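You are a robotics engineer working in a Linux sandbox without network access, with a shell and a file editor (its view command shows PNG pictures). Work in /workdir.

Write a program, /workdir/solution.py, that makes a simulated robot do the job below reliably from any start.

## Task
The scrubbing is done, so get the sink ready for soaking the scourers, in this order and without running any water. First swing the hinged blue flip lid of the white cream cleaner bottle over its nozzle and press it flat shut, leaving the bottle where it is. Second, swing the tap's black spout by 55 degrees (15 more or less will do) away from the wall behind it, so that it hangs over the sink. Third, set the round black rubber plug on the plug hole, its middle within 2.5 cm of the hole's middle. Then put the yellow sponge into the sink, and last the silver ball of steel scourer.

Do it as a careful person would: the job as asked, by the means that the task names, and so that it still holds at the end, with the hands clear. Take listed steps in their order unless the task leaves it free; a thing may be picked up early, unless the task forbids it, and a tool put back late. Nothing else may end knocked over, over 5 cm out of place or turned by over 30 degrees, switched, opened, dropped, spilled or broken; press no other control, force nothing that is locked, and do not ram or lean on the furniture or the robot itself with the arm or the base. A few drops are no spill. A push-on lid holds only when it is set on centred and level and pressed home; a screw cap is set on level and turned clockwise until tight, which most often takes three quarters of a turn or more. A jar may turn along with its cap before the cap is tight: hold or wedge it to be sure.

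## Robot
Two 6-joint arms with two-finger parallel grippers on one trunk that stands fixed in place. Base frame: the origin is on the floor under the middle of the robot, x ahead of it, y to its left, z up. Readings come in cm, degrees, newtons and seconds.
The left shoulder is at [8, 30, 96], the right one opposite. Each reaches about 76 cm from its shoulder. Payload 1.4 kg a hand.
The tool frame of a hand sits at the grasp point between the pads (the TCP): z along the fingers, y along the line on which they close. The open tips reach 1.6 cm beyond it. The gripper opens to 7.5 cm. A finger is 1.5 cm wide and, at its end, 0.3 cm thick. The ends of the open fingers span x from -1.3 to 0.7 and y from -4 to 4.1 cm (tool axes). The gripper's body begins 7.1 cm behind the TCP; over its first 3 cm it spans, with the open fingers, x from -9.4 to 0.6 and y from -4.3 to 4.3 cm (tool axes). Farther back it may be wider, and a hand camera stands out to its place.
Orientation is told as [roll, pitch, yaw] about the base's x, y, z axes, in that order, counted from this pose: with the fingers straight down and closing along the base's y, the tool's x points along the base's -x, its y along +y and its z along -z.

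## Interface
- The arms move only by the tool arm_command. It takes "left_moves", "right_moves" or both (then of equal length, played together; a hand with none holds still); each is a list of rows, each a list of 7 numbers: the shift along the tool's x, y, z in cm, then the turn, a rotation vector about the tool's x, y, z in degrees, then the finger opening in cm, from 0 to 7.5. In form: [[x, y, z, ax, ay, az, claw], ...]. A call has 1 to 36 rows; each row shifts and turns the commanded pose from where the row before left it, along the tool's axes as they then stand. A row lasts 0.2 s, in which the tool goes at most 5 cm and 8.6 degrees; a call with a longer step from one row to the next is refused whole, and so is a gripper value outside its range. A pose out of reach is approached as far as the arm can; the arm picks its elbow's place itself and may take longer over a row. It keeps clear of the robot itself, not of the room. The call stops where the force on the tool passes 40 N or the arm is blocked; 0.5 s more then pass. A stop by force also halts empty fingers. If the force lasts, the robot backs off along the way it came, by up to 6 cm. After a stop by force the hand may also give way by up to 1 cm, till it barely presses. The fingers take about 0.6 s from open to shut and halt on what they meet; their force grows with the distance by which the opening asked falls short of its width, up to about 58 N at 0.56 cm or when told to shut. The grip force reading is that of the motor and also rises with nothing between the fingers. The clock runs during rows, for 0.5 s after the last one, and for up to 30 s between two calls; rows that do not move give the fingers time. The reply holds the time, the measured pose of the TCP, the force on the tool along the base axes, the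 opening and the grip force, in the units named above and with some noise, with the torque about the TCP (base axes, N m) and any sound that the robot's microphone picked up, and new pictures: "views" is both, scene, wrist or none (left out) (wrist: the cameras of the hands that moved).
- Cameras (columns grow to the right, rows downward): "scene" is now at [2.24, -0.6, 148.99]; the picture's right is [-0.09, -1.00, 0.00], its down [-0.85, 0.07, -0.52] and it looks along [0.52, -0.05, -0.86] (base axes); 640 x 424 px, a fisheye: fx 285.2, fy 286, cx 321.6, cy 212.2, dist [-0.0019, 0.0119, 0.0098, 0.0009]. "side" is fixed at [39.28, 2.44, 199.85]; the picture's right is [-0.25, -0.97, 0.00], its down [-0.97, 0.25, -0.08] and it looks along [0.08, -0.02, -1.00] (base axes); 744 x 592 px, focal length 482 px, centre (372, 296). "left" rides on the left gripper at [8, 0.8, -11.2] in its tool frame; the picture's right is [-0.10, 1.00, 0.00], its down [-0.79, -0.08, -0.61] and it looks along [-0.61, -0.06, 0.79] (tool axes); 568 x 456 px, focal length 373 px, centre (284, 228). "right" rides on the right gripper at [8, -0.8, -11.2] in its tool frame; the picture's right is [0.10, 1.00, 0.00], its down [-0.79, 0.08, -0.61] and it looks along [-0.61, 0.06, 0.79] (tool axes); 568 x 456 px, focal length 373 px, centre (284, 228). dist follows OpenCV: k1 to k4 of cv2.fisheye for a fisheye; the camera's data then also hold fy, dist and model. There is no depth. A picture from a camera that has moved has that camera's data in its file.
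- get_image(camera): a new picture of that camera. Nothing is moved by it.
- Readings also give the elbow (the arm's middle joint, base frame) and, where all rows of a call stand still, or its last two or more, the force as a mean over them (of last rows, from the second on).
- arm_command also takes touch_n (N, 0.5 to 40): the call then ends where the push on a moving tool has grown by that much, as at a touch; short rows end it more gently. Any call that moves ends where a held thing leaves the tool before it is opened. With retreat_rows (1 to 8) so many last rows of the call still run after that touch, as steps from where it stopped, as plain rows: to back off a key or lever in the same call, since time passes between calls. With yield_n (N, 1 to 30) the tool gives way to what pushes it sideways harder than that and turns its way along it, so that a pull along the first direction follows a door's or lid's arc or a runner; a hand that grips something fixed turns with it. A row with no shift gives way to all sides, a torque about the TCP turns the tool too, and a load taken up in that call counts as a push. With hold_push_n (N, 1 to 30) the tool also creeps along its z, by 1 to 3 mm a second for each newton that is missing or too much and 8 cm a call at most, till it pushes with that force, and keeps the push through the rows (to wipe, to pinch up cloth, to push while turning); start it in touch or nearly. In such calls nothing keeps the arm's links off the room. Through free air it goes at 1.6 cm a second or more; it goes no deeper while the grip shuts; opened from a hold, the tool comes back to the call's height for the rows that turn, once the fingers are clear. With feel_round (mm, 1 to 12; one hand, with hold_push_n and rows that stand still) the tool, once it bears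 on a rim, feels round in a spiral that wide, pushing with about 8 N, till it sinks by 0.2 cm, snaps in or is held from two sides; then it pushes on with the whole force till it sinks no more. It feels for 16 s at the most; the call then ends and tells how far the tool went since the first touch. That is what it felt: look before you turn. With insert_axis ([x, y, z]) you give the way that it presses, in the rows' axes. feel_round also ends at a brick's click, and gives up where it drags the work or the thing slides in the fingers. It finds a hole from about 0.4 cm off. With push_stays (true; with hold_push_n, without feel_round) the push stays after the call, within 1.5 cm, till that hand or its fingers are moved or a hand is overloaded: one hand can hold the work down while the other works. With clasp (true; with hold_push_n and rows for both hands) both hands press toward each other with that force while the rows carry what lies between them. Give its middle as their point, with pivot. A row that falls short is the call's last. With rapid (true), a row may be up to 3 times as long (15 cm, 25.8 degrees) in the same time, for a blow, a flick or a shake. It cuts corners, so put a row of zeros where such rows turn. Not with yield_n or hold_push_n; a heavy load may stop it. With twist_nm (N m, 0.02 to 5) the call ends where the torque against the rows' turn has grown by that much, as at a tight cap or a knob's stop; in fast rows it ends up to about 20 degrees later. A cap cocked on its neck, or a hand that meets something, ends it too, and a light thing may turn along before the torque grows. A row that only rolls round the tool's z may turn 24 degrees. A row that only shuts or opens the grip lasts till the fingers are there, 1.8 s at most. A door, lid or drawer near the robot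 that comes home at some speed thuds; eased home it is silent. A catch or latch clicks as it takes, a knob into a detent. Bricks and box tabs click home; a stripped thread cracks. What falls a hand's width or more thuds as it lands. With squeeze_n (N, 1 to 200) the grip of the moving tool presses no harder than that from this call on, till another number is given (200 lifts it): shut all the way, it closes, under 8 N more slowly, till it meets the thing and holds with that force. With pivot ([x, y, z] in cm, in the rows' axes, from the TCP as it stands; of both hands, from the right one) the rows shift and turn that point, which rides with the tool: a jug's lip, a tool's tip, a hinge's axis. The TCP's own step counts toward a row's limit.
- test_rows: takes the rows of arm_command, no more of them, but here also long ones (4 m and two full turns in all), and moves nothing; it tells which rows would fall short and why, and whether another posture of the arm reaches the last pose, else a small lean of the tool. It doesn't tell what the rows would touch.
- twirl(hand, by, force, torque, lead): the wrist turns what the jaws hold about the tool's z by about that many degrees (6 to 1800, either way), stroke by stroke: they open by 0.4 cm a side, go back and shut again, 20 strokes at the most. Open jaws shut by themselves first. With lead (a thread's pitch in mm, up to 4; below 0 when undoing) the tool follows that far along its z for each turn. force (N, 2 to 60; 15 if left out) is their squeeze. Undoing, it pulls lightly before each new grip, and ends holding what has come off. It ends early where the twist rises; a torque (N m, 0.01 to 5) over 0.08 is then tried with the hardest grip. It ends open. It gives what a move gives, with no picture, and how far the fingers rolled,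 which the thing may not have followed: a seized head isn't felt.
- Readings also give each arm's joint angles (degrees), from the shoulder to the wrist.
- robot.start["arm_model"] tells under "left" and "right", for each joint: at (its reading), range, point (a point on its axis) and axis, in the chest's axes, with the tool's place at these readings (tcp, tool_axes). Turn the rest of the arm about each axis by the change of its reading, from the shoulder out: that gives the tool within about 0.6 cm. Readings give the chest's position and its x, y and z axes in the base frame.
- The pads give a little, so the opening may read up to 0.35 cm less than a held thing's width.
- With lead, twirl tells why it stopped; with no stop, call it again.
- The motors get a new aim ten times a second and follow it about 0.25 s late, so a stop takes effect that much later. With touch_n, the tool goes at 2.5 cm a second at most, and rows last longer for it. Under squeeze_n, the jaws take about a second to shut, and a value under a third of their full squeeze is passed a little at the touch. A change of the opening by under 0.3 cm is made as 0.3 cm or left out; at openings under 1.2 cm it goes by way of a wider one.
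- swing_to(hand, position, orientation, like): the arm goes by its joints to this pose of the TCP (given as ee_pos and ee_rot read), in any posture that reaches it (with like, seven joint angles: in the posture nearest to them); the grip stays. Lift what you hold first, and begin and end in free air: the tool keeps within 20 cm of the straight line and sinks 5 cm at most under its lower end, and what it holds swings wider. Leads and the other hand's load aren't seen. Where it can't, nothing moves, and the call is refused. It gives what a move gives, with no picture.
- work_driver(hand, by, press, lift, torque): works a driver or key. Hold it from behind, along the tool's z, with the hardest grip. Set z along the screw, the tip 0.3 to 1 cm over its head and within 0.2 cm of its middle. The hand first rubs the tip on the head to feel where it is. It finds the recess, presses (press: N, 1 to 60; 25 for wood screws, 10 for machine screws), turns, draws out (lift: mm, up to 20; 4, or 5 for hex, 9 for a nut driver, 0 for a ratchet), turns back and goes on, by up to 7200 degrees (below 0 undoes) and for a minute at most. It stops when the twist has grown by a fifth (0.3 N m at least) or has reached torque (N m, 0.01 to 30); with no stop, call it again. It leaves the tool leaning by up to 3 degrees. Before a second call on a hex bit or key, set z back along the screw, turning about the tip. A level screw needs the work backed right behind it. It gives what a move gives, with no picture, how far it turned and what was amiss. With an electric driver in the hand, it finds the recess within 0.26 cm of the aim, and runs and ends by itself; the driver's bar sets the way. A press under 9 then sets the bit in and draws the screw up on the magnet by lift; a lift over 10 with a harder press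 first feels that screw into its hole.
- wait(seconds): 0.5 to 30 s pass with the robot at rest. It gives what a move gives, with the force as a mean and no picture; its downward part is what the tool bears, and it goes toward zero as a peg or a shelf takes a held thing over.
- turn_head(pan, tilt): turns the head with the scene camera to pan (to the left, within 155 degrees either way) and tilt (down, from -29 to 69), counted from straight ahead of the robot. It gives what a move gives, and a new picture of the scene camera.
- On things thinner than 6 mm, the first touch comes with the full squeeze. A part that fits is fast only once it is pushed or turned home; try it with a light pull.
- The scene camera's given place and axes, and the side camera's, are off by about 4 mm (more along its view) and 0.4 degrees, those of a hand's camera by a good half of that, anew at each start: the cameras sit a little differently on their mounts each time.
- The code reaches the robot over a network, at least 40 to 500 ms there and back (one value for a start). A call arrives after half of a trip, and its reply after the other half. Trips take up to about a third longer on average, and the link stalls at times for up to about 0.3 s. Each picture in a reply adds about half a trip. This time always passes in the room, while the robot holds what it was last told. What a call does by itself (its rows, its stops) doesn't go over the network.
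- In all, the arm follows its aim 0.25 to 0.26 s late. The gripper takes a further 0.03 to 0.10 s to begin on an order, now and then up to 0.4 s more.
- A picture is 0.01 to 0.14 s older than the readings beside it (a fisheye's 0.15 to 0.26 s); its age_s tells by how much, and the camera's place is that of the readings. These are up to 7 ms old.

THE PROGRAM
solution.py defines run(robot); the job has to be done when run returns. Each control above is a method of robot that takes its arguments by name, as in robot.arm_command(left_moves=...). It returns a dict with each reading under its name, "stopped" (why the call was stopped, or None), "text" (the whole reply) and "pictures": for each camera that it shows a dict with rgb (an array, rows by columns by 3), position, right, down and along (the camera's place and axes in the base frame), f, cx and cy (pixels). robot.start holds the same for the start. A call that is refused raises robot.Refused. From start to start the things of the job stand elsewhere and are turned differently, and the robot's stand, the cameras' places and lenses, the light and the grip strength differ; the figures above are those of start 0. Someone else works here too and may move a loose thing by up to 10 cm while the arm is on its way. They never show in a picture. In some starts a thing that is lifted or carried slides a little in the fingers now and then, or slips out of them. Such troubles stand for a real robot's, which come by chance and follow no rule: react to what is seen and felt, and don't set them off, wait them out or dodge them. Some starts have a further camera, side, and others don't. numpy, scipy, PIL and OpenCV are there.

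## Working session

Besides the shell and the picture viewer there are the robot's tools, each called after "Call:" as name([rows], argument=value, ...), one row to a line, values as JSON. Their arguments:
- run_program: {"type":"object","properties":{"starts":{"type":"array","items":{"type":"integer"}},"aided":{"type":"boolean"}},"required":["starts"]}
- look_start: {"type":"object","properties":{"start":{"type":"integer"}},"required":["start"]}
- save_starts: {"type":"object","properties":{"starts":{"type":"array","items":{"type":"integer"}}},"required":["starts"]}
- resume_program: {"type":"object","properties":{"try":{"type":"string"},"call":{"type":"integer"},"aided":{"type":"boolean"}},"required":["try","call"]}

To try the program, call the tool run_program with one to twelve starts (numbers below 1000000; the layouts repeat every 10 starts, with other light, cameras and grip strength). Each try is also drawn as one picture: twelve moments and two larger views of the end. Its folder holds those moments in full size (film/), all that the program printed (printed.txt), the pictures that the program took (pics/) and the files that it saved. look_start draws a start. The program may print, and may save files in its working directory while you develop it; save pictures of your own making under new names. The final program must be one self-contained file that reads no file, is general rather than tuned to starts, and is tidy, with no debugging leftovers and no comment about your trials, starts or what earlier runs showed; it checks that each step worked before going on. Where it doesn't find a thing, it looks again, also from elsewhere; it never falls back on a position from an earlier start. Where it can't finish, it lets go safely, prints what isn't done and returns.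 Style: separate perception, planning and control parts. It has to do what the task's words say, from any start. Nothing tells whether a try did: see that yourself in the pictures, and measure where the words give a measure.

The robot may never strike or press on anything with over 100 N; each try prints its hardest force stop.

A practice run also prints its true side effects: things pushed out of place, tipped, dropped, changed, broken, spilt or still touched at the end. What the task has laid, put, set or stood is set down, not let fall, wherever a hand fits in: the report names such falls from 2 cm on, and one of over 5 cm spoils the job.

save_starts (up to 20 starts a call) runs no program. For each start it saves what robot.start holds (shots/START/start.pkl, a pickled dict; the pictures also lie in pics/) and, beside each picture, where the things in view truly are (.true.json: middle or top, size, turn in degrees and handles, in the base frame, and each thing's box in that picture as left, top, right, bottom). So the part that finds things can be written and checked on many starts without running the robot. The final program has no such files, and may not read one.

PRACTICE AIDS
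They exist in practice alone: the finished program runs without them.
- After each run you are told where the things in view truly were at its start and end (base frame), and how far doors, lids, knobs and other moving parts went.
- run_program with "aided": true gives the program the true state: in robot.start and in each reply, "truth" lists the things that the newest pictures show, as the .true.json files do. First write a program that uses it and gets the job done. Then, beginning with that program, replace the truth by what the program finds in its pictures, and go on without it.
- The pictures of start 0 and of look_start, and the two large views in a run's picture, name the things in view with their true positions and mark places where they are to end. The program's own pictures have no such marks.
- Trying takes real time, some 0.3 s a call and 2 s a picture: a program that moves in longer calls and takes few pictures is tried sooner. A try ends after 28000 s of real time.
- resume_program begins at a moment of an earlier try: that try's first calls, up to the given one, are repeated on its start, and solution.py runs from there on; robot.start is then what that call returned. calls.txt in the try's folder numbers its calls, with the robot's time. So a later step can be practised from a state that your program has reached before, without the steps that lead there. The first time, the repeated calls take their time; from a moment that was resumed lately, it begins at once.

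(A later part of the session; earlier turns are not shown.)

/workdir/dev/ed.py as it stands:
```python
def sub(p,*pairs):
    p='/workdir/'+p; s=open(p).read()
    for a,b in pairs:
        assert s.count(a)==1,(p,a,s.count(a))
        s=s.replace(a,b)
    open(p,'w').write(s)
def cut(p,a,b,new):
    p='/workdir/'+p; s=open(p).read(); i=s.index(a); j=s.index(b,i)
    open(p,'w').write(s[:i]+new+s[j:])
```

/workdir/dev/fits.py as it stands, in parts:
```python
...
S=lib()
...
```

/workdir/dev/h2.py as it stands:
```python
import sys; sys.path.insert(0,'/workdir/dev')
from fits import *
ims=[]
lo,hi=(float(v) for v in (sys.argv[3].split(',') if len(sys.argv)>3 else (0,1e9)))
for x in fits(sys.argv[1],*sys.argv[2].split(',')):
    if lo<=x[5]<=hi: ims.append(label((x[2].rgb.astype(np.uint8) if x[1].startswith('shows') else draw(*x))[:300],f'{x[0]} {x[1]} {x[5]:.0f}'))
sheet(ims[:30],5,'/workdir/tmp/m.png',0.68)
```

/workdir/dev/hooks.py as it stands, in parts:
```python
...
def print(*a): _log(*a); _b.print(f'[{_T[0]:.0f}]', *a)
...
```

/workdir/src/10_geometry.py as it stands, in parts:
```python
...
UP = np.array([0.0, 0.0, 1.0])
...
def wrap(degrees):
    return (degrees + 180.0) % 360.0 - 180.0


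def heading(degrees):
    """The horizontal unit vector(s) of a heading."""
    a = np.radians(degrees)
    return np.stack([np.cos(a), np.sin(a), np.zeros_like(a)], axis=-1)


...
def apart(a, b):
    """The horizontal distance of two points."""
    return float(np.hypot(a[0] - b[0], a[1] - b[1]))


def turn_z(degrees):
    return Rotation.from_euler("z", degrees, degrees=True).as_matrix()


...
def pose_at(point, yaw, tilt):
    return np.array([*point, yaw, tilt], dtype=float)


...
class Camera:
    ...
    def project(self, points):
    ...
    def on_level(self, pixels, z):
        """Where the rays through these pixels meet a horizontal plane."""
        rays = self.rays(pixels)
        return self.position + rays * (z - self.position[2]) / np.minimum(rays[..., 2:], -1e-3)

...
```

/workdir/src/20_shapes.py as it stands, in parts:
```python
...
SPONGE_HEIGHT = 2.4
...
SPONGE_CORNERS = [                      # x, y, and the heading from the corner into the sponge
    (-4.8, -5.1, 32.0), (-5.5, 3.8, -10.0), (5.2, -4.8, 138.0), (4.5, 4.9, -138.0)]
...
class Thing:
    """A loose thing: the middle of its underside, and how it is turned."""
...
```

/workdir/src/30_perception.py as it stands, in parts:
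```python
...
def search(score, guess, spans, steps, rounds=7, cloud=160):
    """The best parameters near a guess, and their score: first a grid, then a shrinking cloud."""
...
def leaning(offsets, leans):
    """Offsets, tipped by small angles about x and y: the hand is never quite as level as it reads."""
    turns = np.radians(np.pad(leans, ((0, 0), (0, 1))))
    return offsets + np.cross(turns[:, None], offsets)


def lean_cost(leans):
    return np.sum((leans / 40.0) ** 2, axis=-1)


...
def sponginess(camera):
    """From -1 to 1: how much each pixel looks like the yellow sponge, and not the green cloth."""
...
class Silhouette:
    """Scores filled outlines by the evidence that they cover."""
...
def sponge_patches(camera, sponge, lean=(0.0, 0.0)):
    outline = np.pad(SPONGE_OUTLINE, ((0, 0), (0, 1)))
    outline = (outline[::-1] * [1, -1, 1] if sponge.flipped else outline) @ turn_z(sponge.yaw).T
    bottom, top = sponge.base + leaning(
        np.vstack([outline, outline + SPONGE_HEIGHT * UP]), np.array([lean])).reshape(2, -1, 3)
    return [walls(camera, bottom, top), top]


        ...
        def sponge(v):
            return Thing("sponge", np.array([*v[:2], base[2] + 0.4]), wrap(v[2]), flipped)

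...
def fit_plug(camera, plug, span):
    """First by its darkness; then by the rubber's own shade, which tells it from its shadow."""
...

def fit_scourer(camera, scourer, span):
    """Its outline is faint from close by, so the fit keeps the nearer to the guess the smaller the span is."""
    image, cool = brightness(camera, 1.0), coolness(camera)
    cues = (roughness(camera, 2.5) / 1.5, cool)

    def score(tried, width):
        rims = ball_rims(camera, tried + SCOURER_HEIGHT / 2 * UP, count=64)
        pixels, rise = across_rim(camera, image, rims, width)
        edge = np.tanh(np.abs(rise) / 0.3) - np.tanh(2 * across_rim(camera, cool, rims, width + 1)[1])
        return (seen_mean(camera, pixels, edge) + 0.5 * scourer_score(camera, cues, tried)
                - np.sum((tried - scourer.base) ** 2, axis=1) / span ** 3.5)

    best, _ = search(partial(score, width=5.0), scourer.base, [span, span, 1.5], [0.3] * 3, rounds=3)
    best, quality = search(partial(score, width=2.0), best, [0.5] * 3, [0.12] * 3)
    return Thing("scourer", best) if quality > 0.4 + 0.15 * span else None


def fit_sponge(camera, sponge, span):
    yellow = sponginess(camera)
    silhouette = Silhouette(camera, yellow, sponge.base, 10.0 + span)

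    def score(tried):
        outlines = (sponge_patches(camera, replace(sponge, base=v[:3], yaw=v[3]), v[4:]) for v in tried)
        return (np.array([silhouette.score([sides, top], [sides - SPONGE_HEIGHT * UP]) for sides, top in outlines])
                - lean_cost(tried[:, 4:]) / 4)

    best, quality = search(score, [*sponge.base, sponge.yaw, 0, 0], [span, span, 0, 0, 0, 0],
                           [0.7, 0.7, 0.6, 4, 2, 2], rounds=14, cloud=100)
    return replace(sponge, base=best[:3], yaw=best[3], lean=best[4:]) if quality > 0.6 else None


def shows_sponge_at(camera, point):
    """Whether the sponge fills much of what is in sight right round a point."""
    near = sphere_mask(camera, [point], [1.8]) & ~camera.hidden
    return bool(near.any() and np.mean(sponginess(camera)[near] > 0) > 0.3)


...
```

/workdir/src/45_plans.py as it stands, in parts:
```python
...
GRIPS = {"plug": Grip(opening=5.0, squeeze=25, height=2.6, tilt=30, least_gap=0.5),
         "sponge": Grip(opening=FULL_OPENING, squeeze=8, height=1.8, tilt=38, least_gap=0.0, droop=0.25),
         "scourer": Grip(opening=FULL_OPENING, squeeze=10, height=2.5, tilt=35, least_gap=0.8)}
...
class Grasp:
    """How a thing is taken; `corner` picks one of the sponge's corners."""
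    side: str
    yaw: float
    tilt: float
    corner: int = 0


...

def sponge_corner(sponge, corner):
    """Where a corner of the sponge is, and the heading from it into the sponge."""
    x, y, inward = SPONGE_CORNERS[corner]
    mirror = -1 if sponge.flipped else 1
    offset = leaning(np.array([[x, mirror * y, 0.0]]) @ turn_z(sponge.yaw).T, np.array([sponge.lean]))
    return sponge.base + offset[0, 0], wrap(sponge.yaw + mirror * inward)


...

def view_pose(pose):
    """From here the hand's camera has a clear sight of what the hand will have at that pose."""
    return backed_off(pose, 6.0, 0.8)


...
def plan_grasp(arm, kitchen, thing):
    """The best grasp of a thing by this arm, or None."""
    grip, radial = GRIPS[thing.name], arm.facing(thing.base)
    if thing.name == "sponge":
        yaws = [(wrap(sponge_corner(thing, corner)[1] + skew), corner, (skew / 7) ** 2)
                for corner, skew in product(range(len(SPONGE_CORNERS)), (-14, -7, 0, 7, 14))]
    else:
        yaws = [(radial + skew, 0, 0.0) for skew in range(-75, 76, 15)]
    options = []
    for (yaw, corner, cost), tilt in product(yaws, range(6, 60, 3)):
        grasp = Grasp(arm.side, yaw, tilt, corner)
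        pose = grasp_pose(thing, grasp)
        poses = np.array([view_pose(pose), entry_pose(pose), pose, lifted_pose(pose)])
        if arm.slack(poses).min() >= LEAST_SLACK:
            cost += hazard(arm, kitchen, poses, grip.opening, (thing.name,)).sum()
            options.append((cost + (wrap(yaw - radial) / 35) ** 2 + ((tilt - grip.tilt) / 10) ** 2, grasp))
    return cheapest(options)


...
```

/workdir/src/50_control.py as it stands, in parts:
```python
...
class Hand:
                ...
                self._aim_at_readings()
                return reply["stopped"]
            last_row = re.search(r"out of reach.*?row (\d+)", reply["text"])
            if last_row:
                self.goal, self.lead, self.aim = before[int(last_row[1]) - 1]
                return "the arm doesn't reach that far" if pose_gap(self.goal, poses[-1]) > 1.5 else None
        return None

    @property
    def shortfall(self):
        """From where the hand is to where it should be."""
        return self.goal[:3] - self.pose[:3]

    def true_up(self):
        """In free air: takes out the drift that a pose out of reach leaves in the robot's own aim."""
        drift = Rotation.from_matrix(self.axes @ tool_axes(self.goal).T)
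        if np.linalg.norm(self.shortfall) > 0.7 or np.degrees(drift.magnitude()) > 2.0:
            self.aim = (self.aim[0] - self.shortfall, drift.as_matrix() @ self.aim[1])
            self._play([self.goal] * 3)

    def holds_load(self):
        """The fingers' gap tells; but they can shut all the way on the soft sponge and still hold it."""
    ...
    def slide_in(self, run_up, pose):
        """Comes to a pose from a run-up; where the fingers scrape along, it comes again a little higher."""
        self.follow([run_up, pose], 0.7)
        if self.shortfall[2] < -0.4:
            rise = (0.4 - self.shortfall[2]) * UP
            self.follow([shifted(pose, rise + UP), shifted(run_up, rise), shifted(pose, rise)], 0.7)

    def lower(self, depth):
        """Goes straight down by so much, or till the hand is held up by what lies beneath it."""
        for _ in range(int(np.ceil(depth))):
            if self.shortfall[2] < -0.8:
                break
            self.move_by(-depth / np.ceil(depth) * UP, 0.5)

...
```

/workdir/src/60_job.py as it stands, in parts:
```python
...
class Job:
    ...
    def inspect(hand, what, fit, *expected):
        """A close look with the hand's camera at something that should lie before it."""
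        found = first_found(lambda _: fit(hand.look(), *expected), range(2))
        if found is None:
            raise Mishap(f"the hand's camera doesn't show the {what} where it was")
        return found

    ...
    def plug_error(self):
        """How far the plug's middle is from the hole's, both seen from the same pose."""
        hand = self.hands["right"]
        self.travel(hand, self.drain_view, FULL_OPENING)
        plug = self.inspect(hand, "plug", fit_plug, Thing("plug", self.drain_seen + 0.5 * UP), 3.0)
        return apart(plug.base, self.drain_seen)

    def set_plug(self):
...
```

View /workdir/tmp/m.png

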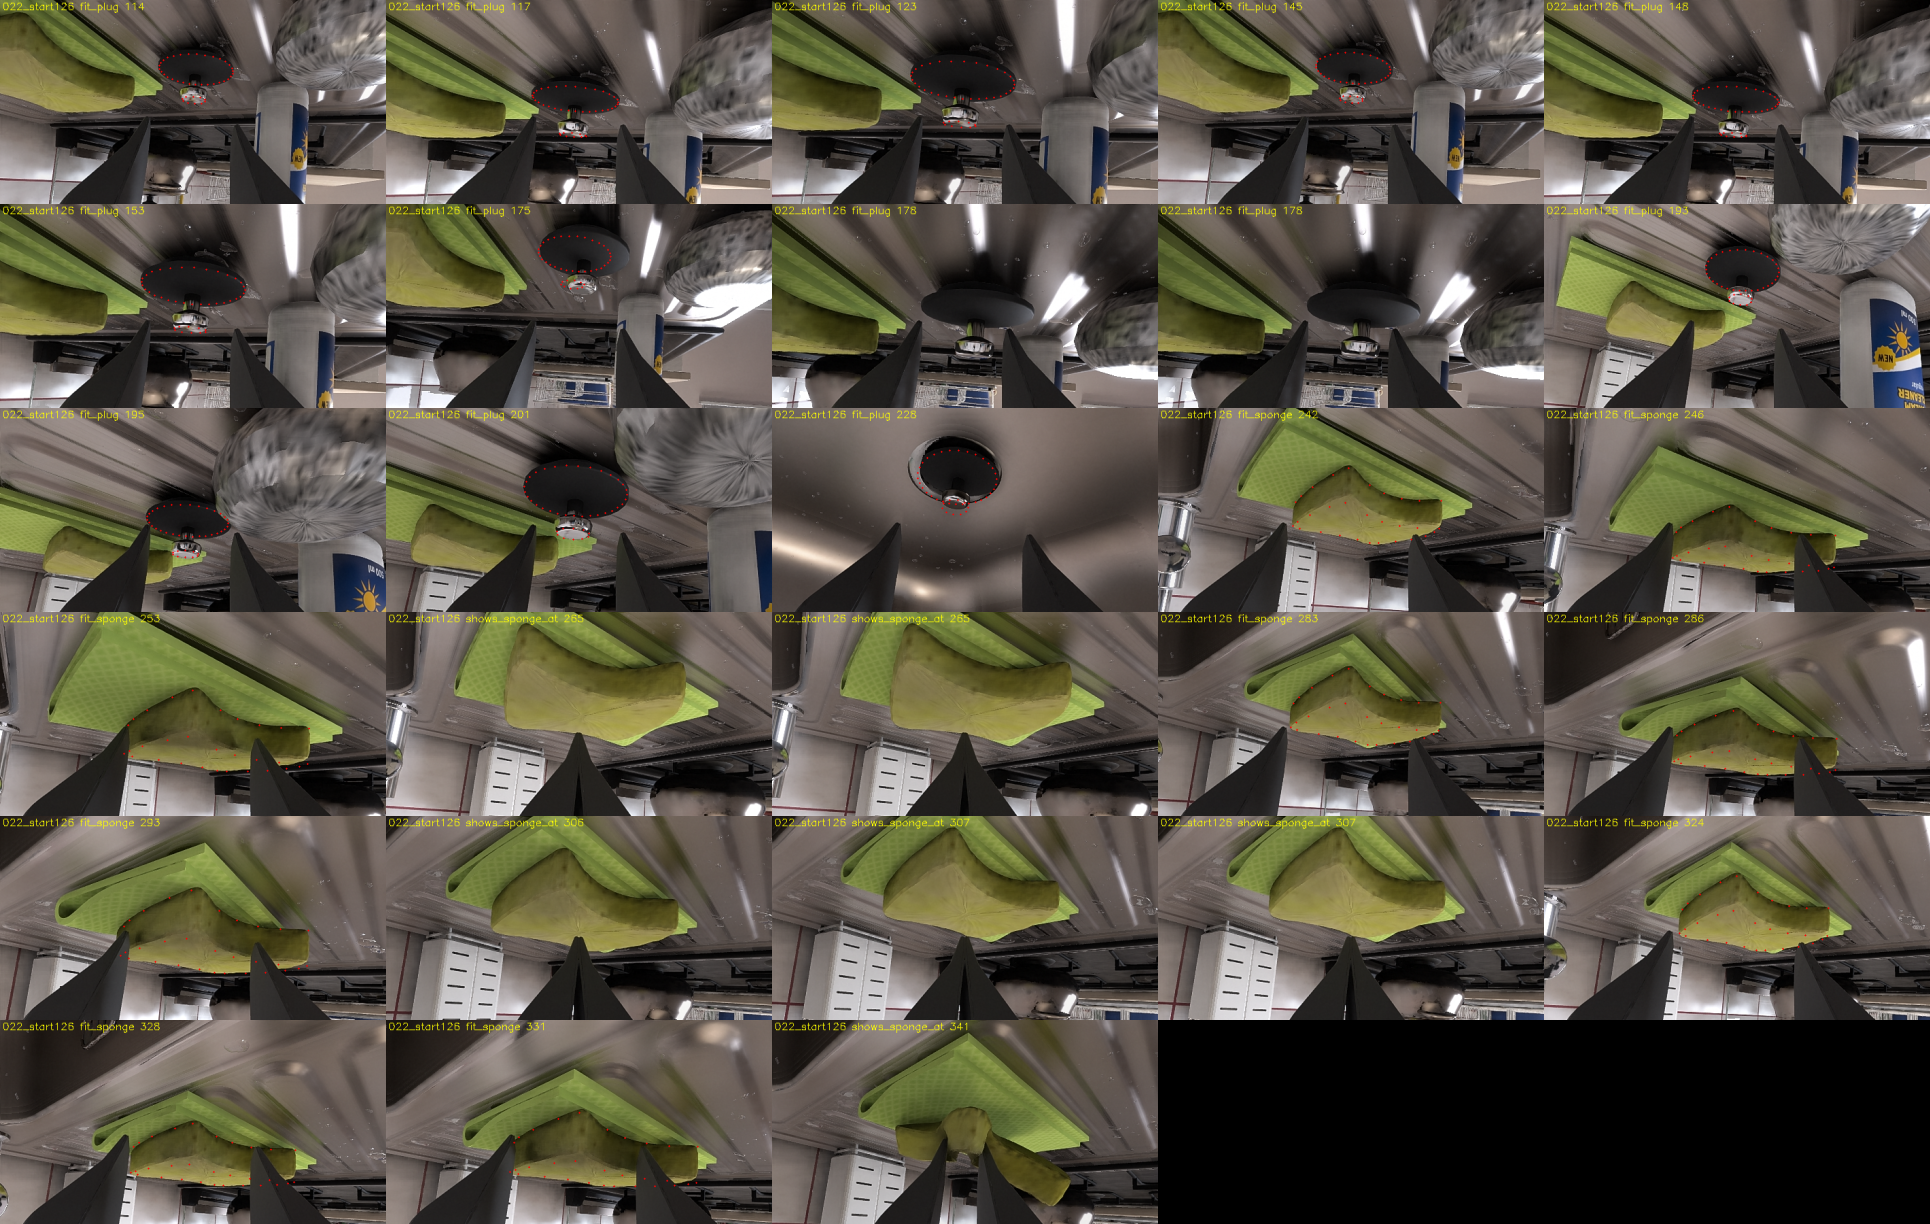

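```bash
cd /workdir && sed 's/  */ /g' runs/022_start128/log.txt | cut -c1-200 | grep -v find_ | awk '/fit_drain/{f=1} f' | head -48; python dev/h2.py '022_start12[8341]' fit_plug,fit_drain 90,205
```

```text
 [103] fit_drain -> [ 61.38 -28.26 71.28] q=[3.49, 1.58]
[109] right [ 34.65 -34.01 108.29 -7.7 60.5 ] short [ 0.09 -0.02 -0.29] gap 7.45 grip 0.1 F [0.8, 1.2, 1.9] 
 [109] plan_place -> (array([ 63.5 , -28.82, 71.9 ]), 46.17084016108641, 35) q=[]
 [109] plan_transfer -> (Grasp(side='right', yaw=32.89466900238818, tilt=33, corner=0), True) q=[]
[112] right [ 34.56 -34. 108.2 -7.7 60.5 ] short [ 0.18 -0.03 -0.2 ] gap 4.97 grip 0.1 F [1.1, 0.6, 1.9] 
[118] right [49.97 -1.69 94.55 32.35 32.8 ] short [-0.11 0.06 -0.12] gap 4.97 grip 0.1 F [-6.8, -4.1, -2.9] 
 [118] fit_plug -> [51.19 -0.3 85.19] yaw 0 q=[0.67, 0.6]
[121] right [48.57 -2.03 88.38 32.85 33. ] short [0.02 0.05 0.11] gap 4.97 grip 0.0 F [-2.0, -1.8, -0.7] 
 [121] fit_plug -> [51.78 0.37 85.16] yaw 0 q=[0.64, 0.56]
[124] right [51.53 0.11 88.14 33. 32.9 ] short [ 0. 0.09 -0.38] gap 4.97 grip 0.0 F [-4.7, -4.2, -0.4] 
 [124] fit_plug -> [51.97 0.18 85.34] yaw 0 q=[0.74, 0.63]
[127] right [51.69 0.11 88.23 32.85 33.2 ] short [-0.16 0.09 -0.47] gap 1.84 grip 22.6 F [-2.5, -2.7, 0.2] 
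[128] right [51.68 0.12 88.21 32.85 33.2 ] short [-0.15 0.08 -0.45] gap 1.84 grip 21.9 F [-2.1, -1.5, 0.5] 
[131] right [50.9 -0.43 91.58 32.85 32.5 ] short [-0.04 0.2 0.18] gap 1.82 grip 22.7 F [0.5, 1.5, -1.6] 
 [131] plan_place -> (array([ 63.5 , -28.82, 71.9 ]), 46.17084016108641, 35) q=[]
[138] right [ 61.39 -28.51 78.51 46.07 35.2 ] short [-0.06 -0.01 -0.18] gap 1.82 grip 21.9 F [-9.9, -0.5, 0.4] 
[140] right [ 61.11 -28.35 75.84 46.21 34.8 ] short [ 0.22 -0.17 -0.01] gap 1.82 grip 21.8 F [1.9, -0.6, 1.3] 
[141] right [ 61.16 -28.48 75.05 46.06 34.9 ] short [ 0.17 -0.04 -0.07] gap 1.82 grip 21.7 F [-5.8, 0.9, 3.1] 
[143] right [ 61.07 -28.37 74.45 46.13 34.8 ] short [ 0.26 -0.15 -0.32] gap 1.82 grip 21.5 F [-2.9, -0.7, 3.0] 
[144] right [ 61.2 -28.36 74.13 46.21 35. ] short [ 0.13 -0.16 -0. ] gap 5.01 grip 0.3 F [-4.9, -0.2, 2.4] 
[147] right [ 59.08 -31.21 79.72 45.77 34.4 ] short [-0.13 0.21 0.12] gap 5.01 grip 0.0 F [1.5, 0.5, -2.6] 
[149] right [ 59.17 -31.2 80.01 45.86 34.8 ] short [-0.22 0.2 -0.17] gap 7.5 grip 0.1 F [2.7, 0.0, -0.9] 
[151] right [ 61.32 -30.83 80.15 46.2 30.2 ] short [ 0.11 -0.15 -0.25] gap 7.5 grip 0.0 F [-8.9, 0.4, 1.0] 
 [151] fit_plug -> [ 62.35 -26.92 69.58] yaw 0 q=[0.51, 0.38]
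Starting the step anew: the plug lies 1.7 cm beside the hole
[158] right [ 34.67 -34.04 108.26 -7.91 60.8 ] short [ 0.07 0.01 -0.26] gap 7.5 grip 0.1 F [1.7, -0.4, 1.7] 
 [158] plan_place -> (array([ 63.5 , -28.82, 71.9 ]), 46.17084016108641, 35) q=[]
 [158] plan_transfer -> (Grasp(side='right', yaw=45.89106238919503, tilt=30, corner=0), True) q=[]
[161] right [ 34.62 -34.01 108.22 -7.84 60.6 ] short [ 0.12 -0.02 -0.22] gap 4.99 grip 0.1 F [1.4, 0.0, 1.6] 
[166] right [ 60.11 -31.61 81.06 45.3 29.6 ] short [-0. 0.13 -0.16] gap 4.99 grip 0.0 F [-9.2, 1.5, 0.7] 
 [166] fit_plug -> [ 61.13 -28.29 71.9 ] yaw 0 q=[0.45, 0.4]
[170] right [ 59.11 -30.53 75.39 46. 30.1 ] short [-0.14 0.02 -0.19] gap 4.99 grip 0.1 F [0.0, -0.9, 1.3] 
 [170] fit_plug -> None q=[0.3, 0.25]
 [170] fit_plug -> [ 61.82 -27.71 70.36] yaw 0 q=[0.35, 0.35]
[173] right [ 61.57 -28.36 73.76 45.8 30. ] short [ 0.04 0.44 -0.8 ] gap 4.99 grip 0.2 F [-13.0, -1.6, 4.7] 
[177] right [ 61.73 -27.86 74.41 46.25 30.1 ] short [-0.12 -0.06 -0.25] gap 4.99 grip 0.0 F [-7.1, -0.1, 0.9] 
 [177] fit_plug -> [ 62.33 -27.95 70.91] yaw 0 q=[0.57, 0.52]
[180] right [ 61.89 -27.94 74.45 46.05 30. ] short [-0.28 0.02 -0.29] gap 1.79 grip 20.4 F [-1.0, -0.4, 0.6] 
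[182] right [ 61.9 -27.95 74.44 46.05 30. ] short [-0.29 0.03 -0.28] gap 1.79 grip 20.3 F [-2.4, -0.2, 1.3] 
[184] right [ 60.79 -28.69 77.59 45.29 29.1 ] short [0.27 0.19 0.57] gap 1.79 grip 20.7 F [6.1, 0.1, -1.5] 
 [184] plan_place -> (array([ 63.5 , -28.82, 71.9 ]), 46.17084016108641, 35) q=[]
[186] right [ 61.28 -28.74 78.73 46. 34.01] short [0.18 0.24 0.63] gap 1.79 grip 20.0 F [0.0, -0.1, -1.7] 
[188] right [ 61.44 -28.82 76.78 45.91 34.7 ] short [0.02 0.32 0.08] gap 1.79 grip 20.8 F [0.2, 1.0, 0.8] 
[190] right [ 61.37 -28.84 75.88 45.87 34.6 ] short [0.09 0.34 0.13] gap 1.79 grip 21.0 F [-2.1, -0.8, 1.0] 
[191] right [ 61.42 -28.83 75.18 45.86 34.8 ] short [ 0.04 0.33 -0.02] gap 1.79 grip 20.8 F [0.2, -1.0, 0.8] 
[192] right [ 61.42 -28.79 75.16 45.96 34.7 ] short [0.04 0.29 0. ] gap 4.99 grip 0.0 F [-2.4, 0.5, 0.4] 
[196] right [ 59.12 -31.17 80.58 45.69 34.2 ] short [-0.05 0.19 0.3 ] gap 4.99 grip 0.1 F [0.6, 0.3, -1.9] 
[197] right [ 59.28 -31.13 80.98 45.73 34.7 ] short [-0.21 0.15 -0.1 ] gap 7.5 grip 0.1 F [5.4, -0.4, -1.9] 
```

View /workdir/tmp/m.png

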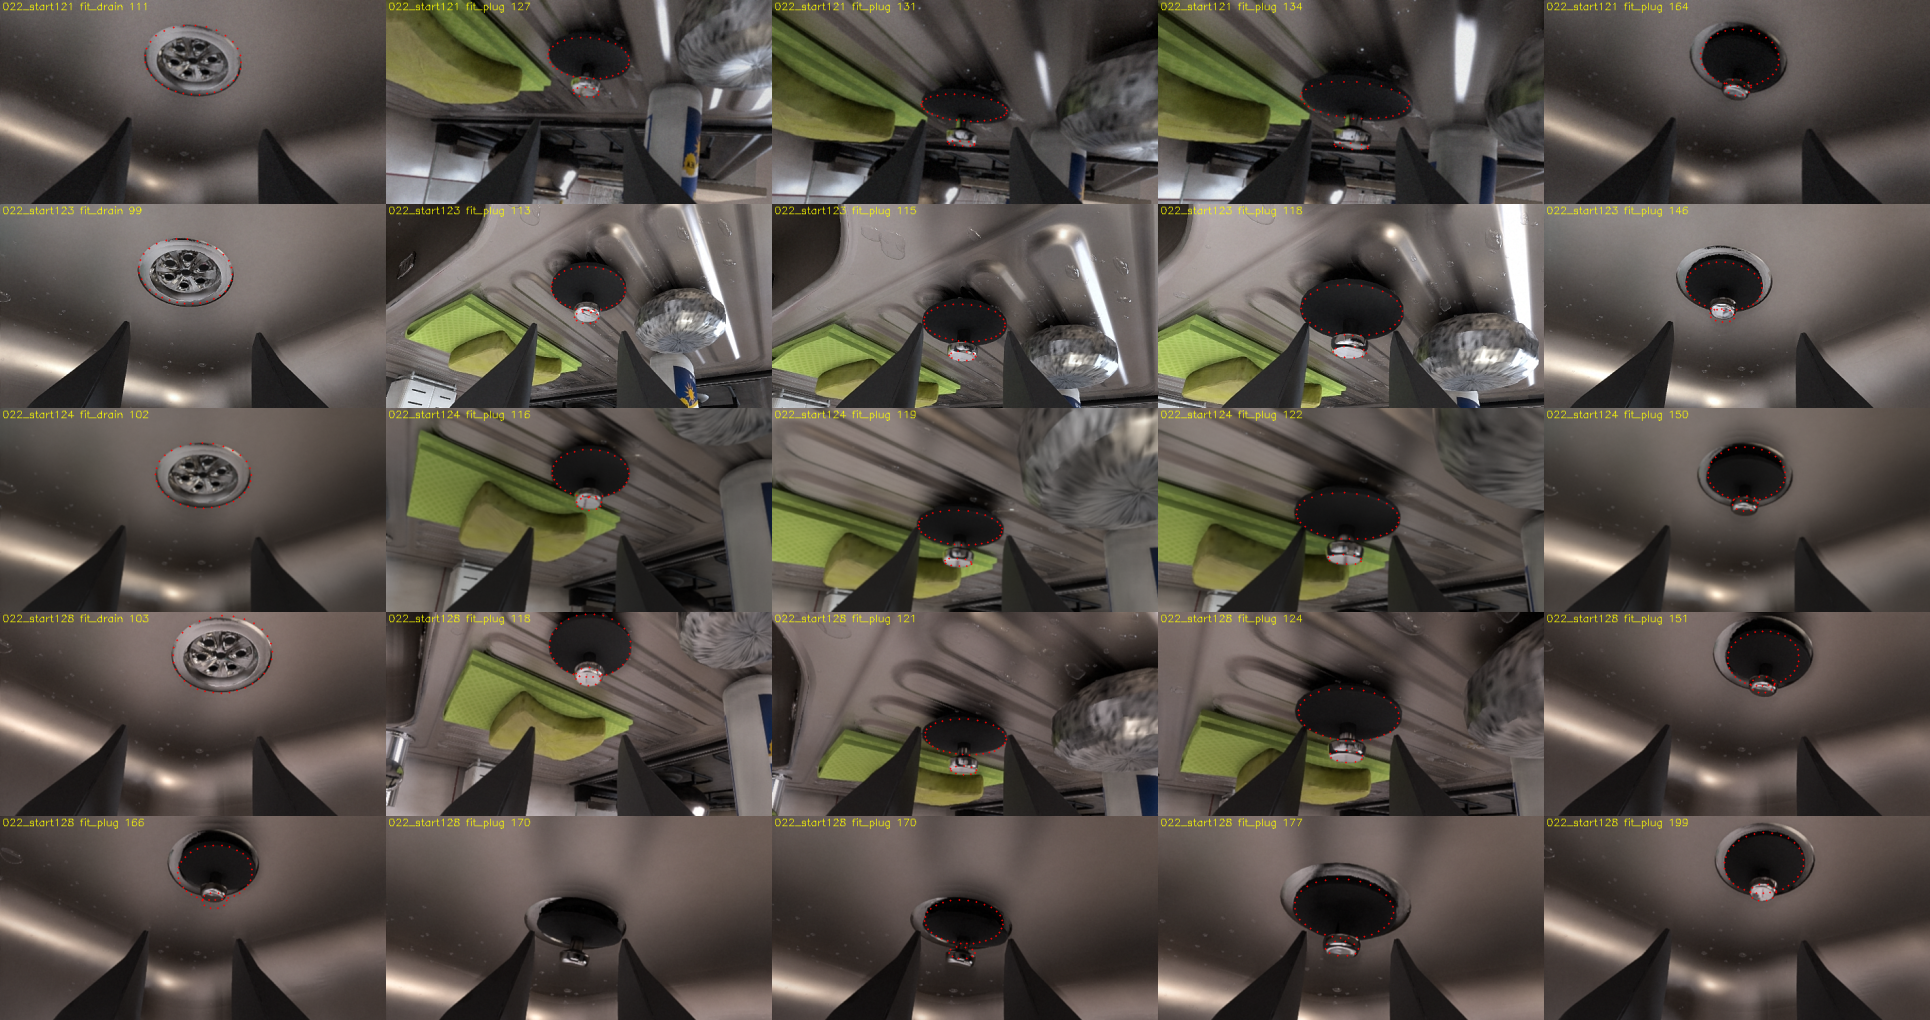

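```bash
cd /workdir && for f in runs/01[89]*/log.txt runs/022*/log.txt; do echo -n "${f:5:13} "; grep find_sponge $f | head -3 | sed 's/  */ /g; s/.*yaw/yaw/' | tr '\n' '|'; echo; done; cat dev/t14.py
```

```text
018_start100/ yaw 0 q=[0.93, 0.91]|yaw -1 q=[0.94, 0.91]|yaw -0 q=[0.94, 0.93]|
018_start103/ yaw -0 q=[0.94, 0.93]|yaw -1 q=[0.92, 0.91]|
018_start106/ yaw -2 q=[0.95, 0.92]|yaw -2 q=[0.94, 0.92]|yaw -1 q=[0.94, 0.93]|
018_start109/ yaw -2 q=[0.94, 0.92]|yaw -0 q=[0.93, 0.91]|
019_start110/ yaw -1 q=[0.93, 0.92]|yaw -1 q=[0.94, 0.92]|yaw -1 q=[0.94, 0.93]|
019_start112/ yaw -2 q=[0.93, 0.92]|yaw -2 q=[0.93, 0.92]|yaw -3 q=[0.93, 0.92]|
019_start113/ yaw -1 q=[0.91, 0.9]|yaw 7 F q=[0.89, 0.89]|yaw 6 F q=[0.89, 0.89]|
019_start116/ yaw -1 q=[0.94, 0.92]|yaw -1 q=[0.93, 0.92]|yaw -1 q=[0.94, 0.91]|
019_start119/ yaw -0 q=[0.92, 0.91]|yaw 0 q=[0.9, 0.88]|yaw 0 q=[0.9, 0.89]|
022_start121/ yaw -1 q=[0.94, 0.92]|yaw -1 q=[0.92, 0.91]|yaw -1 q=[0.92, 0.91]|
022_start122/ yaw 1 q=[0.91, 0.9]|yaw 1 q=[0.91, 0.9]|yaw 1 q=[0.91, 0.9]|
022_start123/ yaw -1 q=[0.94, 0.92]|yaw -1 q=[0.92, 0.91]|yaw -1 q=[0.92, 0.91]|
022_start124/ yaw -1 q=[0.94, 0.91]|yaw -1 q=[0.94, 0.94]|yaw -0 q=[0.94, 0.93]|
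022_start125/ yaw -1 q=[0.95, 0.93]|yaw 0 q=[0.93, 0.92]|yaw -1 q=[0.92, 0.92]|
022_start126/ yaw -1 q=[0.92, 0.91]|yaw -0 q=[0.91, 0.9]|yaw -1 q=[0.9, 0.89]|
022_start127/ yaw -1 q=[0.93, 0.91]|yaw -1 q=[0.94, 0.91]|yaw -1 q=[0.93, 0.92]|
022_start128/ yaw -2 q=[0.94, 0.93]|yaw -1 q=[0.94, 0.93]|yaw -1 q=[0.94, 0.93]|
import sys,time; sys.path.insert(0,'dev')
from fits import *
ims=[]
for run,name,c,args,f,t in fits(sys.argv[1],'fit_sponge'):
    out=[]
    for S.MW in (0,.6,.85):
        t0=time.time(); r=S.fit_sponge(c,*args); out.append(r and '%s y%.0f tip %s'%(r.base,r.yaw,S.sponge_corner(r,1 if t>260 else 0)[0]))
        if t>260 or t<210 and '100' in run: ims.append(label(draw(run,name,c,args,r,t)[:270],f'{t:.0f} {S.MW}'))
    print(run,round(t),*out,'%.1f'%(time.time()-t0),sep=' | ')
sheet(ims[-15:],3,'tmp/m.png',0.9)
```

```bash
cd /workdir && python - <<'E'
import sys; sys.path.insert(0,'dev')
from ed import *
cut('src/30_perception.py',"def fit_sponge(camera, sponge, span):","def shows_sponge_at",'''def fit_sponge(camera, sponge, span):
    """From afar the sponge looks much the same each way round, so a first close look tries all four."""
    silhouette = Silhouette(camera, sponginess(camera), sponge.base, 10.0 + span)

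    def score(tried, flipped):
        outlines = (sponge_patches(camera, Thing("sponge", v[:3], v[3], flipped), v[4:]) for v in tried)
        return (np.array([silhouette.score([sides, top], [sides - SPONGE_HEIGHT * UP]) for sides, top in outlines])
                - lean_cost(tried[:, 4:]) / 4)

    fits = []
    for turn, flipped in product((0, 180), (False, True)) if span > 2.0 else [(0, sponge.flipped)]:
        best, quality = search(partial(score, flipped=flipped), [*sponge.base, sponge.yaw + turn, 0, 0],
                               [span, span, 0, 0, 0, 0], [0.7, 0.7, 0.6, 4, 2, 2], rounds=14, cloud=100)
        fits.append((quality, Thing("sponge", best[:3], wrap(best[3]), flipped, best[4:])))
    quality, found = max(fits, key=lambda fit: fit[0])
    return found if quality > 0.6 else None


''')
sub('src/30_perception.py',('''def fit_scourer(camera, scourer, span):''','''def plug_off_drain(camera, drain):
    """How far the plug lies beside the plug hole, or None; its height is taken from the hole's."""
    plug = fit_plug(camera, Thing("plug", drain + 0.4 * UP), 3.0)
    return plug and apart(camera.on_level(camera.project(plug.base), drain[2] + 0.4), drain)


def fit_scourer(camera, scourer, span):'''))
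sub('src/60_job.py',('''        plug = self.inspect(hand, "plug", fit_plug, Thing("plug", self.drain_seen + 0.5 * UP), 3.0)
        return apart(plug.base, self.drain_seen)
''','''        return self.inspect(hand, "plug", plug_off_drain, self.drain_seen)
'''))
sub('src/50_control.py',('''        if self.shortfall[2] < -0.4:
            rise = (0.4 - self.shortfall[2]) * UP
''','''        if self.held_up:
            rise = -self.shortfall[2] * UP
'''),
('''            if self.shortfall[2] < -0.8:
''','''            if self.held_up:
'''),
('''    def true_up(self):''','''    @property
    def held_up(self):
        """Whether the hand stays further above its goal than friction alone would keep it."""
        return self.shortfall[2] < -0.8

    def true_up(self):'''))
cut('src/45_plans.py',"def sponge_corner(sponge, corner):","def view_pose",'''def sponge_corners(sponge):
    """For each corner of the sponge: where it is, and the heading from it into the sponge."""
    x, y, inward = (np.array(SPONGE_CORNERS) * ([1, -1, -1] if sponge.flipped else 1)).T
    offsets = leaning(np.stack([x, y, 0 * x], axis=-1) @ turn_z(sponge.yaw).T, np.array([sponge.lean]))[0]
    return list(zip(sponge.base + offsets, wrap(sponge.yaw + inward)))


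def grasp_pose(thing, grasp):
    """The plug is held by its knob, the scourer round its middle, the sponge by the corner that faces the hand."""
    if thing.name == "sponge":
        tip, inward = min(sponge_corners(thing), key=lambda corner: abs(wrap(corner[1] - grasp.yaw)))
        point = tip + 2.8 * heading(inward) - 0.5 * heading(grasp.yaw)
    else:
        point = thing.base - 0.3 * heading(grasp.yaw)
    return pose_at(point + GRIPS[thing.name].height * UP, grasp.yaw, grasp.tilt)


''')
sub('src/45_plans.py',('''    """How a thing is taken; `corner` picks one of the sponge's corners."""
    side: str
    yaw: float
    tilt: float
    corner: int = 0
''','''    """The hand that takes a thing, and how it is turned."""
    side: str
    yaw: float
    tilt: float
'''),
('''        yaws = [(wrap(sponge_corner(thing, corner)[1] + skew), corner, (skew / 7) ** 2)
                for corner, skew in product(range(len(SPONGE_CORNERS)), (-14, -7, 0, 7, 14))]
''','''        yaws = [(wrap(inward + skew), (skew / 7) ** 2)
                for (_, inward), skew in product(sponge_corners(thing), (-14, -7, 0, 7, 14))]
'''),
("[(radial + skew, 0, 0.0) for","[(radial + skew, 0.0) for"),
('''    for (yaw, corner, cost), tilt in product(yaws, range(6, 60, 3)):
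        grasp = Grasp(arm.side, yaw, tilt, corner)
''','''    for (yaw, cost), tilt in product(yaws, range(6, 60, 3)):
        grasp = Grasp(arm.side, yaw, tilt)
'''))
E
./build.sh; cat dev/data.py | head -40; cat > dev/t15.py <<'E'
import sys,time; sys.path.insert(0,'dev')
from fits import *
Q=[]; s0=S.search
def s(*a,**k):
    r=s0(*a,**k); Q.append(round(r[1],3)); return r
S.search=s
for run,name,c,args,f,t in fits(sys.argv[1],'fit_sponge'):
    if args[1]<2: continue
    Q.clear(); t0=time.time(); r=S.fit_sponge(c,*args)
    print(run,round(t),'in',round(args[0].yaw),args[0].flipped,'out',r and (r.base.round(1),round(r.yaw),r.flipped),Q,'%.1f'%(time.time()-t0))
E
python dev/t15.py '022*'; python dev/t15.py '019_start11[39]'
```

```text
import pickle,glob,os,sys,numpy as np,cv2
np.set_printoptions(precision=2,suppress=True,linewidth=170)
def lib(*extra):
    ns={'__name__':'sol'}
    import types
    m=types.ModuleType('sol'); sys.modules['sol']=m
    for f in sorted(glob.glob('/workdir/src/*.py'))+list(extra): exec(compile(open(f).read(),f,'exec'),m.__dict__)
    return m
def items(*tags,pat='*'):
    for f in sorted(glob.glob(f'/workdir/runs/{pat}/data.pkl')):
        for tag,pic,rd,T in pickle.load(open(f,'rb')):
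            if tag in tags: yield f.split('/')[-2],tag,pic,rd,T
def sheet(ims,n,out,sc=1.):
    ims=[cv2.resize(np.ascontiguousarray(i).astype(np.uint8),None,fx=sc,fy=sc,interpolation=cv2.INTER_AREA if sc<1 else cv2.INTER_CUBIC) for i in ims]
    H=max(i.shape[0] for i in ims); W=max(i.shape[1] for i in ims)
    ims=[np.pad(i if i.ndim==3 else np.dstack([i]*3),((0,H-i.shape[0]),(0,W-i.shape[1]),(0,0))) for i in ims]
    while len(ims)%n: ims.append(np.zeros_like(ims[0]))
    cv2.imwrite(out,np.vstack([np.hstack(ims[i:i+n]) for i in range(0,len(ims),n)])[...,::-1])
def label(im,s):
    im=np.ascontiguousarray(im).astype(np.uint8).copy(); cv2.putText(im,s,(3,14),0,0.5,(255,255,0),1); return im
from scipy.spatial.transform import Rotation
def mount(side):
    ms=[]
    for s in [0,1,2,3,4,5,6,7,8,9]:
        st=pickle.load(open(f'/workdir/shots/{s}/start.pkl','rb')); p=st['pictures'][side]
        R=Rotation.from_euler('xyz',st[side+'_ee_rot'],degrees=True).as_matrix()@np.diag([-1.,1,-1])
        ms.append(np.vstack([(np.array(p['position'])-st[side+'_ee_pos'])@R,np.array([p['right'],p['down'],p['along']])@R]))
    m=np.mean(ms,0); u,_,v=np.linalg.svd(m[1:]); return m[0],u@v
MOUNT={s:mount(s) for s in('left','right')}
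def tool_of(p,side):
    A=np.array([p['right'],p['down'],p['along']]); o,M=MOUNT[side]
    R=A.T@M
    return np.array(p['position'])-R@o,R
LOG=[]
def report(name,*v):
    if len(v)==2 and isinstance(v[0],np.ndarray) and v[0].size>100:
        s,p=v; i=np.argmax(s); far=np.linalg.norm(p[:,:3]-p[i,:3],axis=1)>5; j=np.argmax(np.where(far,s,-9)); v=(s[i],s[j],p[j,:3].round(0))
    LOG.append(name+' '+' '.join(str(np.round(x,2)) for x in v))
def log():
    s=' | '.join(LOG); LOG.clear(); return s
022_start121 178 in 7 True out (array([58.1, 13.7, 86.3]), -2, False) [0.926, 0.923, 0.906, 0.903] 4.9
022_start121 224 in 173 False out (array([59.6, 15.7, 86.3]), -5, False) [0.892, 0.892, 0.929, 0.911] 5.0
022_start122 198 in 1 False out (array([63.4,  9. , 86.2]), -1, False) [0.924, 0.916, 0.894, 0.895] 4.8
022_start123 159 in -1 False out (array([63.4,  4.8, 88.5]), -1, False) [0.932, 0.92, 0.872, 0.866] 4.8
022_start124 166 in 0 False out (array([58.7,  9.5, 86.9]), -1, False) [0.943, 0.925, 0.898, 0.899] 5.1
022_start125 161 in 0 False out (array([63.7,  4.2, 86.5]), -1, False) [0.935, 0.914, 0.89, 0.889] 4.8
022_start126 242 in -1 False out (array([58.2, 14.4, 87.2]), 2, False) [0.931, 0.917, 0.898, 0.89] 4.9
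022_start126 283 in 18 False out (array([57.5, 12. , 87.2]), 18, False) [0.939, 0.919, 0.909, 0.907] 4.9
022_start126 324 in 14 False out (array([59.3, 11.8, 87.2]), 16, False) [0.94, 0.92, 0.911, 0.91] 5.1
022_start127 161 in -1 False out (array([58.3,  9.8, 87.6]), 0, False) [0.938, 0.921, 0.898, 0.895] 4.9
022_start128 213 in -1 False out (array([63.6,  3.4, 85.1]), 2, False) [0.95, 0.93, 0.904, 0.897] 5.2
019_start113 180 in -180 False out (array([63.5,  5. , 88.4]), -1, False) [0.878, 0.879, 0.921, 0.905] 5.3
019_start113 214 in 12 False out (array([63. , -1.7, 88.3]), 9, False) [0.94, 0.918, 0.887, 0.897] 5.1
019_start119 189 in 0 False out (array([63.6, 13.6, 85.4]), -2, False) [0.917, 0.9, 0.886, 0.897] 5.1
019_start119 230 in 26 False out (array([65.2, 14.2, 85.9]), 26, False) [0.934, 0.903, 0.874, 0.897] 6.9
019_start119 280 in 16 False out (array([56. ,  8.5, 84.4]), 10, False) [0.973, 0.942, 0.942, 0.957] 5.6
019_start119 321 in 9 False out (array([57. , 10. , 84.6]), 4, False) [0.981, 0.951, 0.957, 0.971] 6.4
```

```bash
cd /workdir && cat dev/p1.py | head -40; cat dev/p5.py; nproc
```

```text
import sys,time; sys.path.insert(0,'dev')
from data import *
S=lib()
st=pickle.load(open('shots/0/start.pkl','rb'))
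arms=[S.ArmModel(st['arm_model'][s],np.array(st['chest position']),s) for s in('left','right')]
def kit(s,swung=True):
    st=pickle.load(open(f'shots/{s}/start.pkl','rb'))
    import json
    T={}
    for f in glob.glob(f'shots/{s}/pics/*.true.json'):
        j=json.load(open(f))
        for x in (j if isinstance(j,list) else j.get('things',j)): T[x['name']]=x
    d=np.array(T['plug hole']['top']); sp=T['tap spout']; b=T['cream cleaner']
    K=S.Kitchen(d,0.,S.Spout(np.array(sp['pivot'])*[1,1,0],-153. if swung else -98.),S.Bottle(np.array([*b['centre'][:2],106.6]),0,0 if swung else 120))
    K.things={'plug':S.Thing('plug',np.array(T['sink plug']['centre'])-1.1*S.UP),'scourer':S.Thing('scourer',np.array(T['steel scourer']['centre'])-1.7*S.UP),'sponge':S.Thing('sponge',np.array(T['sponge']['centre'])-1.2*S.UP)}
    return K
if __name__=='__main__':
  for s in range(10):
    K=kit(s); print(s,'drain',K.drain,'lid',S.plan_lid(arms,kit(s,False)))
    for n in('plug','sponge','scourer'):
        t=K.things[n]; t0=time.time(); out=[]
        for arm in arms[::-1]:
            g=S.plan_grasp(arm,K,t)
            if g is None: out.append(None); continue
            L=S.Load(t,S.grasp_pose(t,g)); p=S.plan_place(arm,K,L,S.goal_spots(K,n))
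            w=p and S.plan_way(arm,K,S.shifted(S.grasp_pose(t,g),4*S.UP),S.shifted(L.pose_for(*p),4*S.UP),3,L.spheres,(n,))
            out.append((round(g.yaw),g.tilt,g.corner,p and (K.to_unit(p[0])[:2],round(p[1]),p[2]),w and len(w)))
            if arm.side=='right': pr=p
        print('  ',n,t.base,out,'%.1f'%(time.time()-t0)); t.base=pr[0]
import sys; sys.path.insert(0,'dev')
from p1 import *
from multiprocessing import Pool
def gaps(arm,K,way,op,load=(),ign=()):
    P=np.vstack([np.linspace(a,b,12) for a,b in zip(way,way[1:])]); c,r=arm.cover(P,op,load)
    line=np.vstack([K.spout.line(9),K.spout.nozzle(97.25)]); pts=np.vstack([np.linspace(a,b,8) for a,b in zip(line,line[1:])])
    d=np.linalg.norm(c[:,:,None]-pts,axis=-1).min(-1)-r-1.4
    g=S.free_space(K,c,('spout',*ign))-r
    c0,r0=arm.cover(P,op,()); 
    big=r0>1.0
    return '%.1f/%.1f'%(d.min(),(S.free_space(K,c0,('spout',*ign))-r0)[:,big].min())
def one(s):
    K=kit(s); arm=arms[1]; rest=S.rest_pose(arm); out=[]
    dv=S.plan_drain_view(arm,K)
    w=S.plan_way(arm,K,rest,dv,7.5); out.append(f'{s} drainview {dv[3:]} {w and gaps(arm,K,[rest]+w,7.5)}')
    for n in('plug','sponge','scourer'):
        t=K.things[n]; g=S.plan_grasp(arm,K,t)
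        if g is None: out.append(n+' None'); continue
        gp=S.grasp_pose(t,g); L=S.Load(t,gp); p=S.plan_place(arm,K,L,S.goal_spots(K,n)); op=S.GRIPS[n].opening
        if p is None: out.append(n+' no place'); continue
        pp=L.pose_for(*p); a=S.lifted_pose(gp); b=S.shifted(pp,4*S.UP)
        w0=S.plan_way(arm,K,rest,S.view_pose(gp),op); w=S.plan_way(arm,K,a,b,3,L.spheres,(n,)); t.base=p[0]
        w2=S.plan_way(arm,K,S.view_pose(pp),rest,op)
        out.append(f"{n} g({g.yaw:.0f},{g.tilt}) p({K.to_unit(p[0])[:2]},{p[1]:.0f},{p[2]}) slack {arm.slack(gp):.1f},{arm.slack(pp):.1f} to {w0 and gaps(arm,K,[rest]+w0+[gp],op,(),(n,))} carry {w and gaps(arm,K,[a]+w+[pp],3,L.spheres,(n,))} back {w2 and gaps(arm,K,[pp,S.view_pose(pp)]+w2,op,(),(n,))}")
    return '\n   '.join(out)
if __name__=='__main__':
    with Pool(os.cpu_count()) as P: print('\n'.join(P.map(one,(0,1,2,3,8,9))))
2
```

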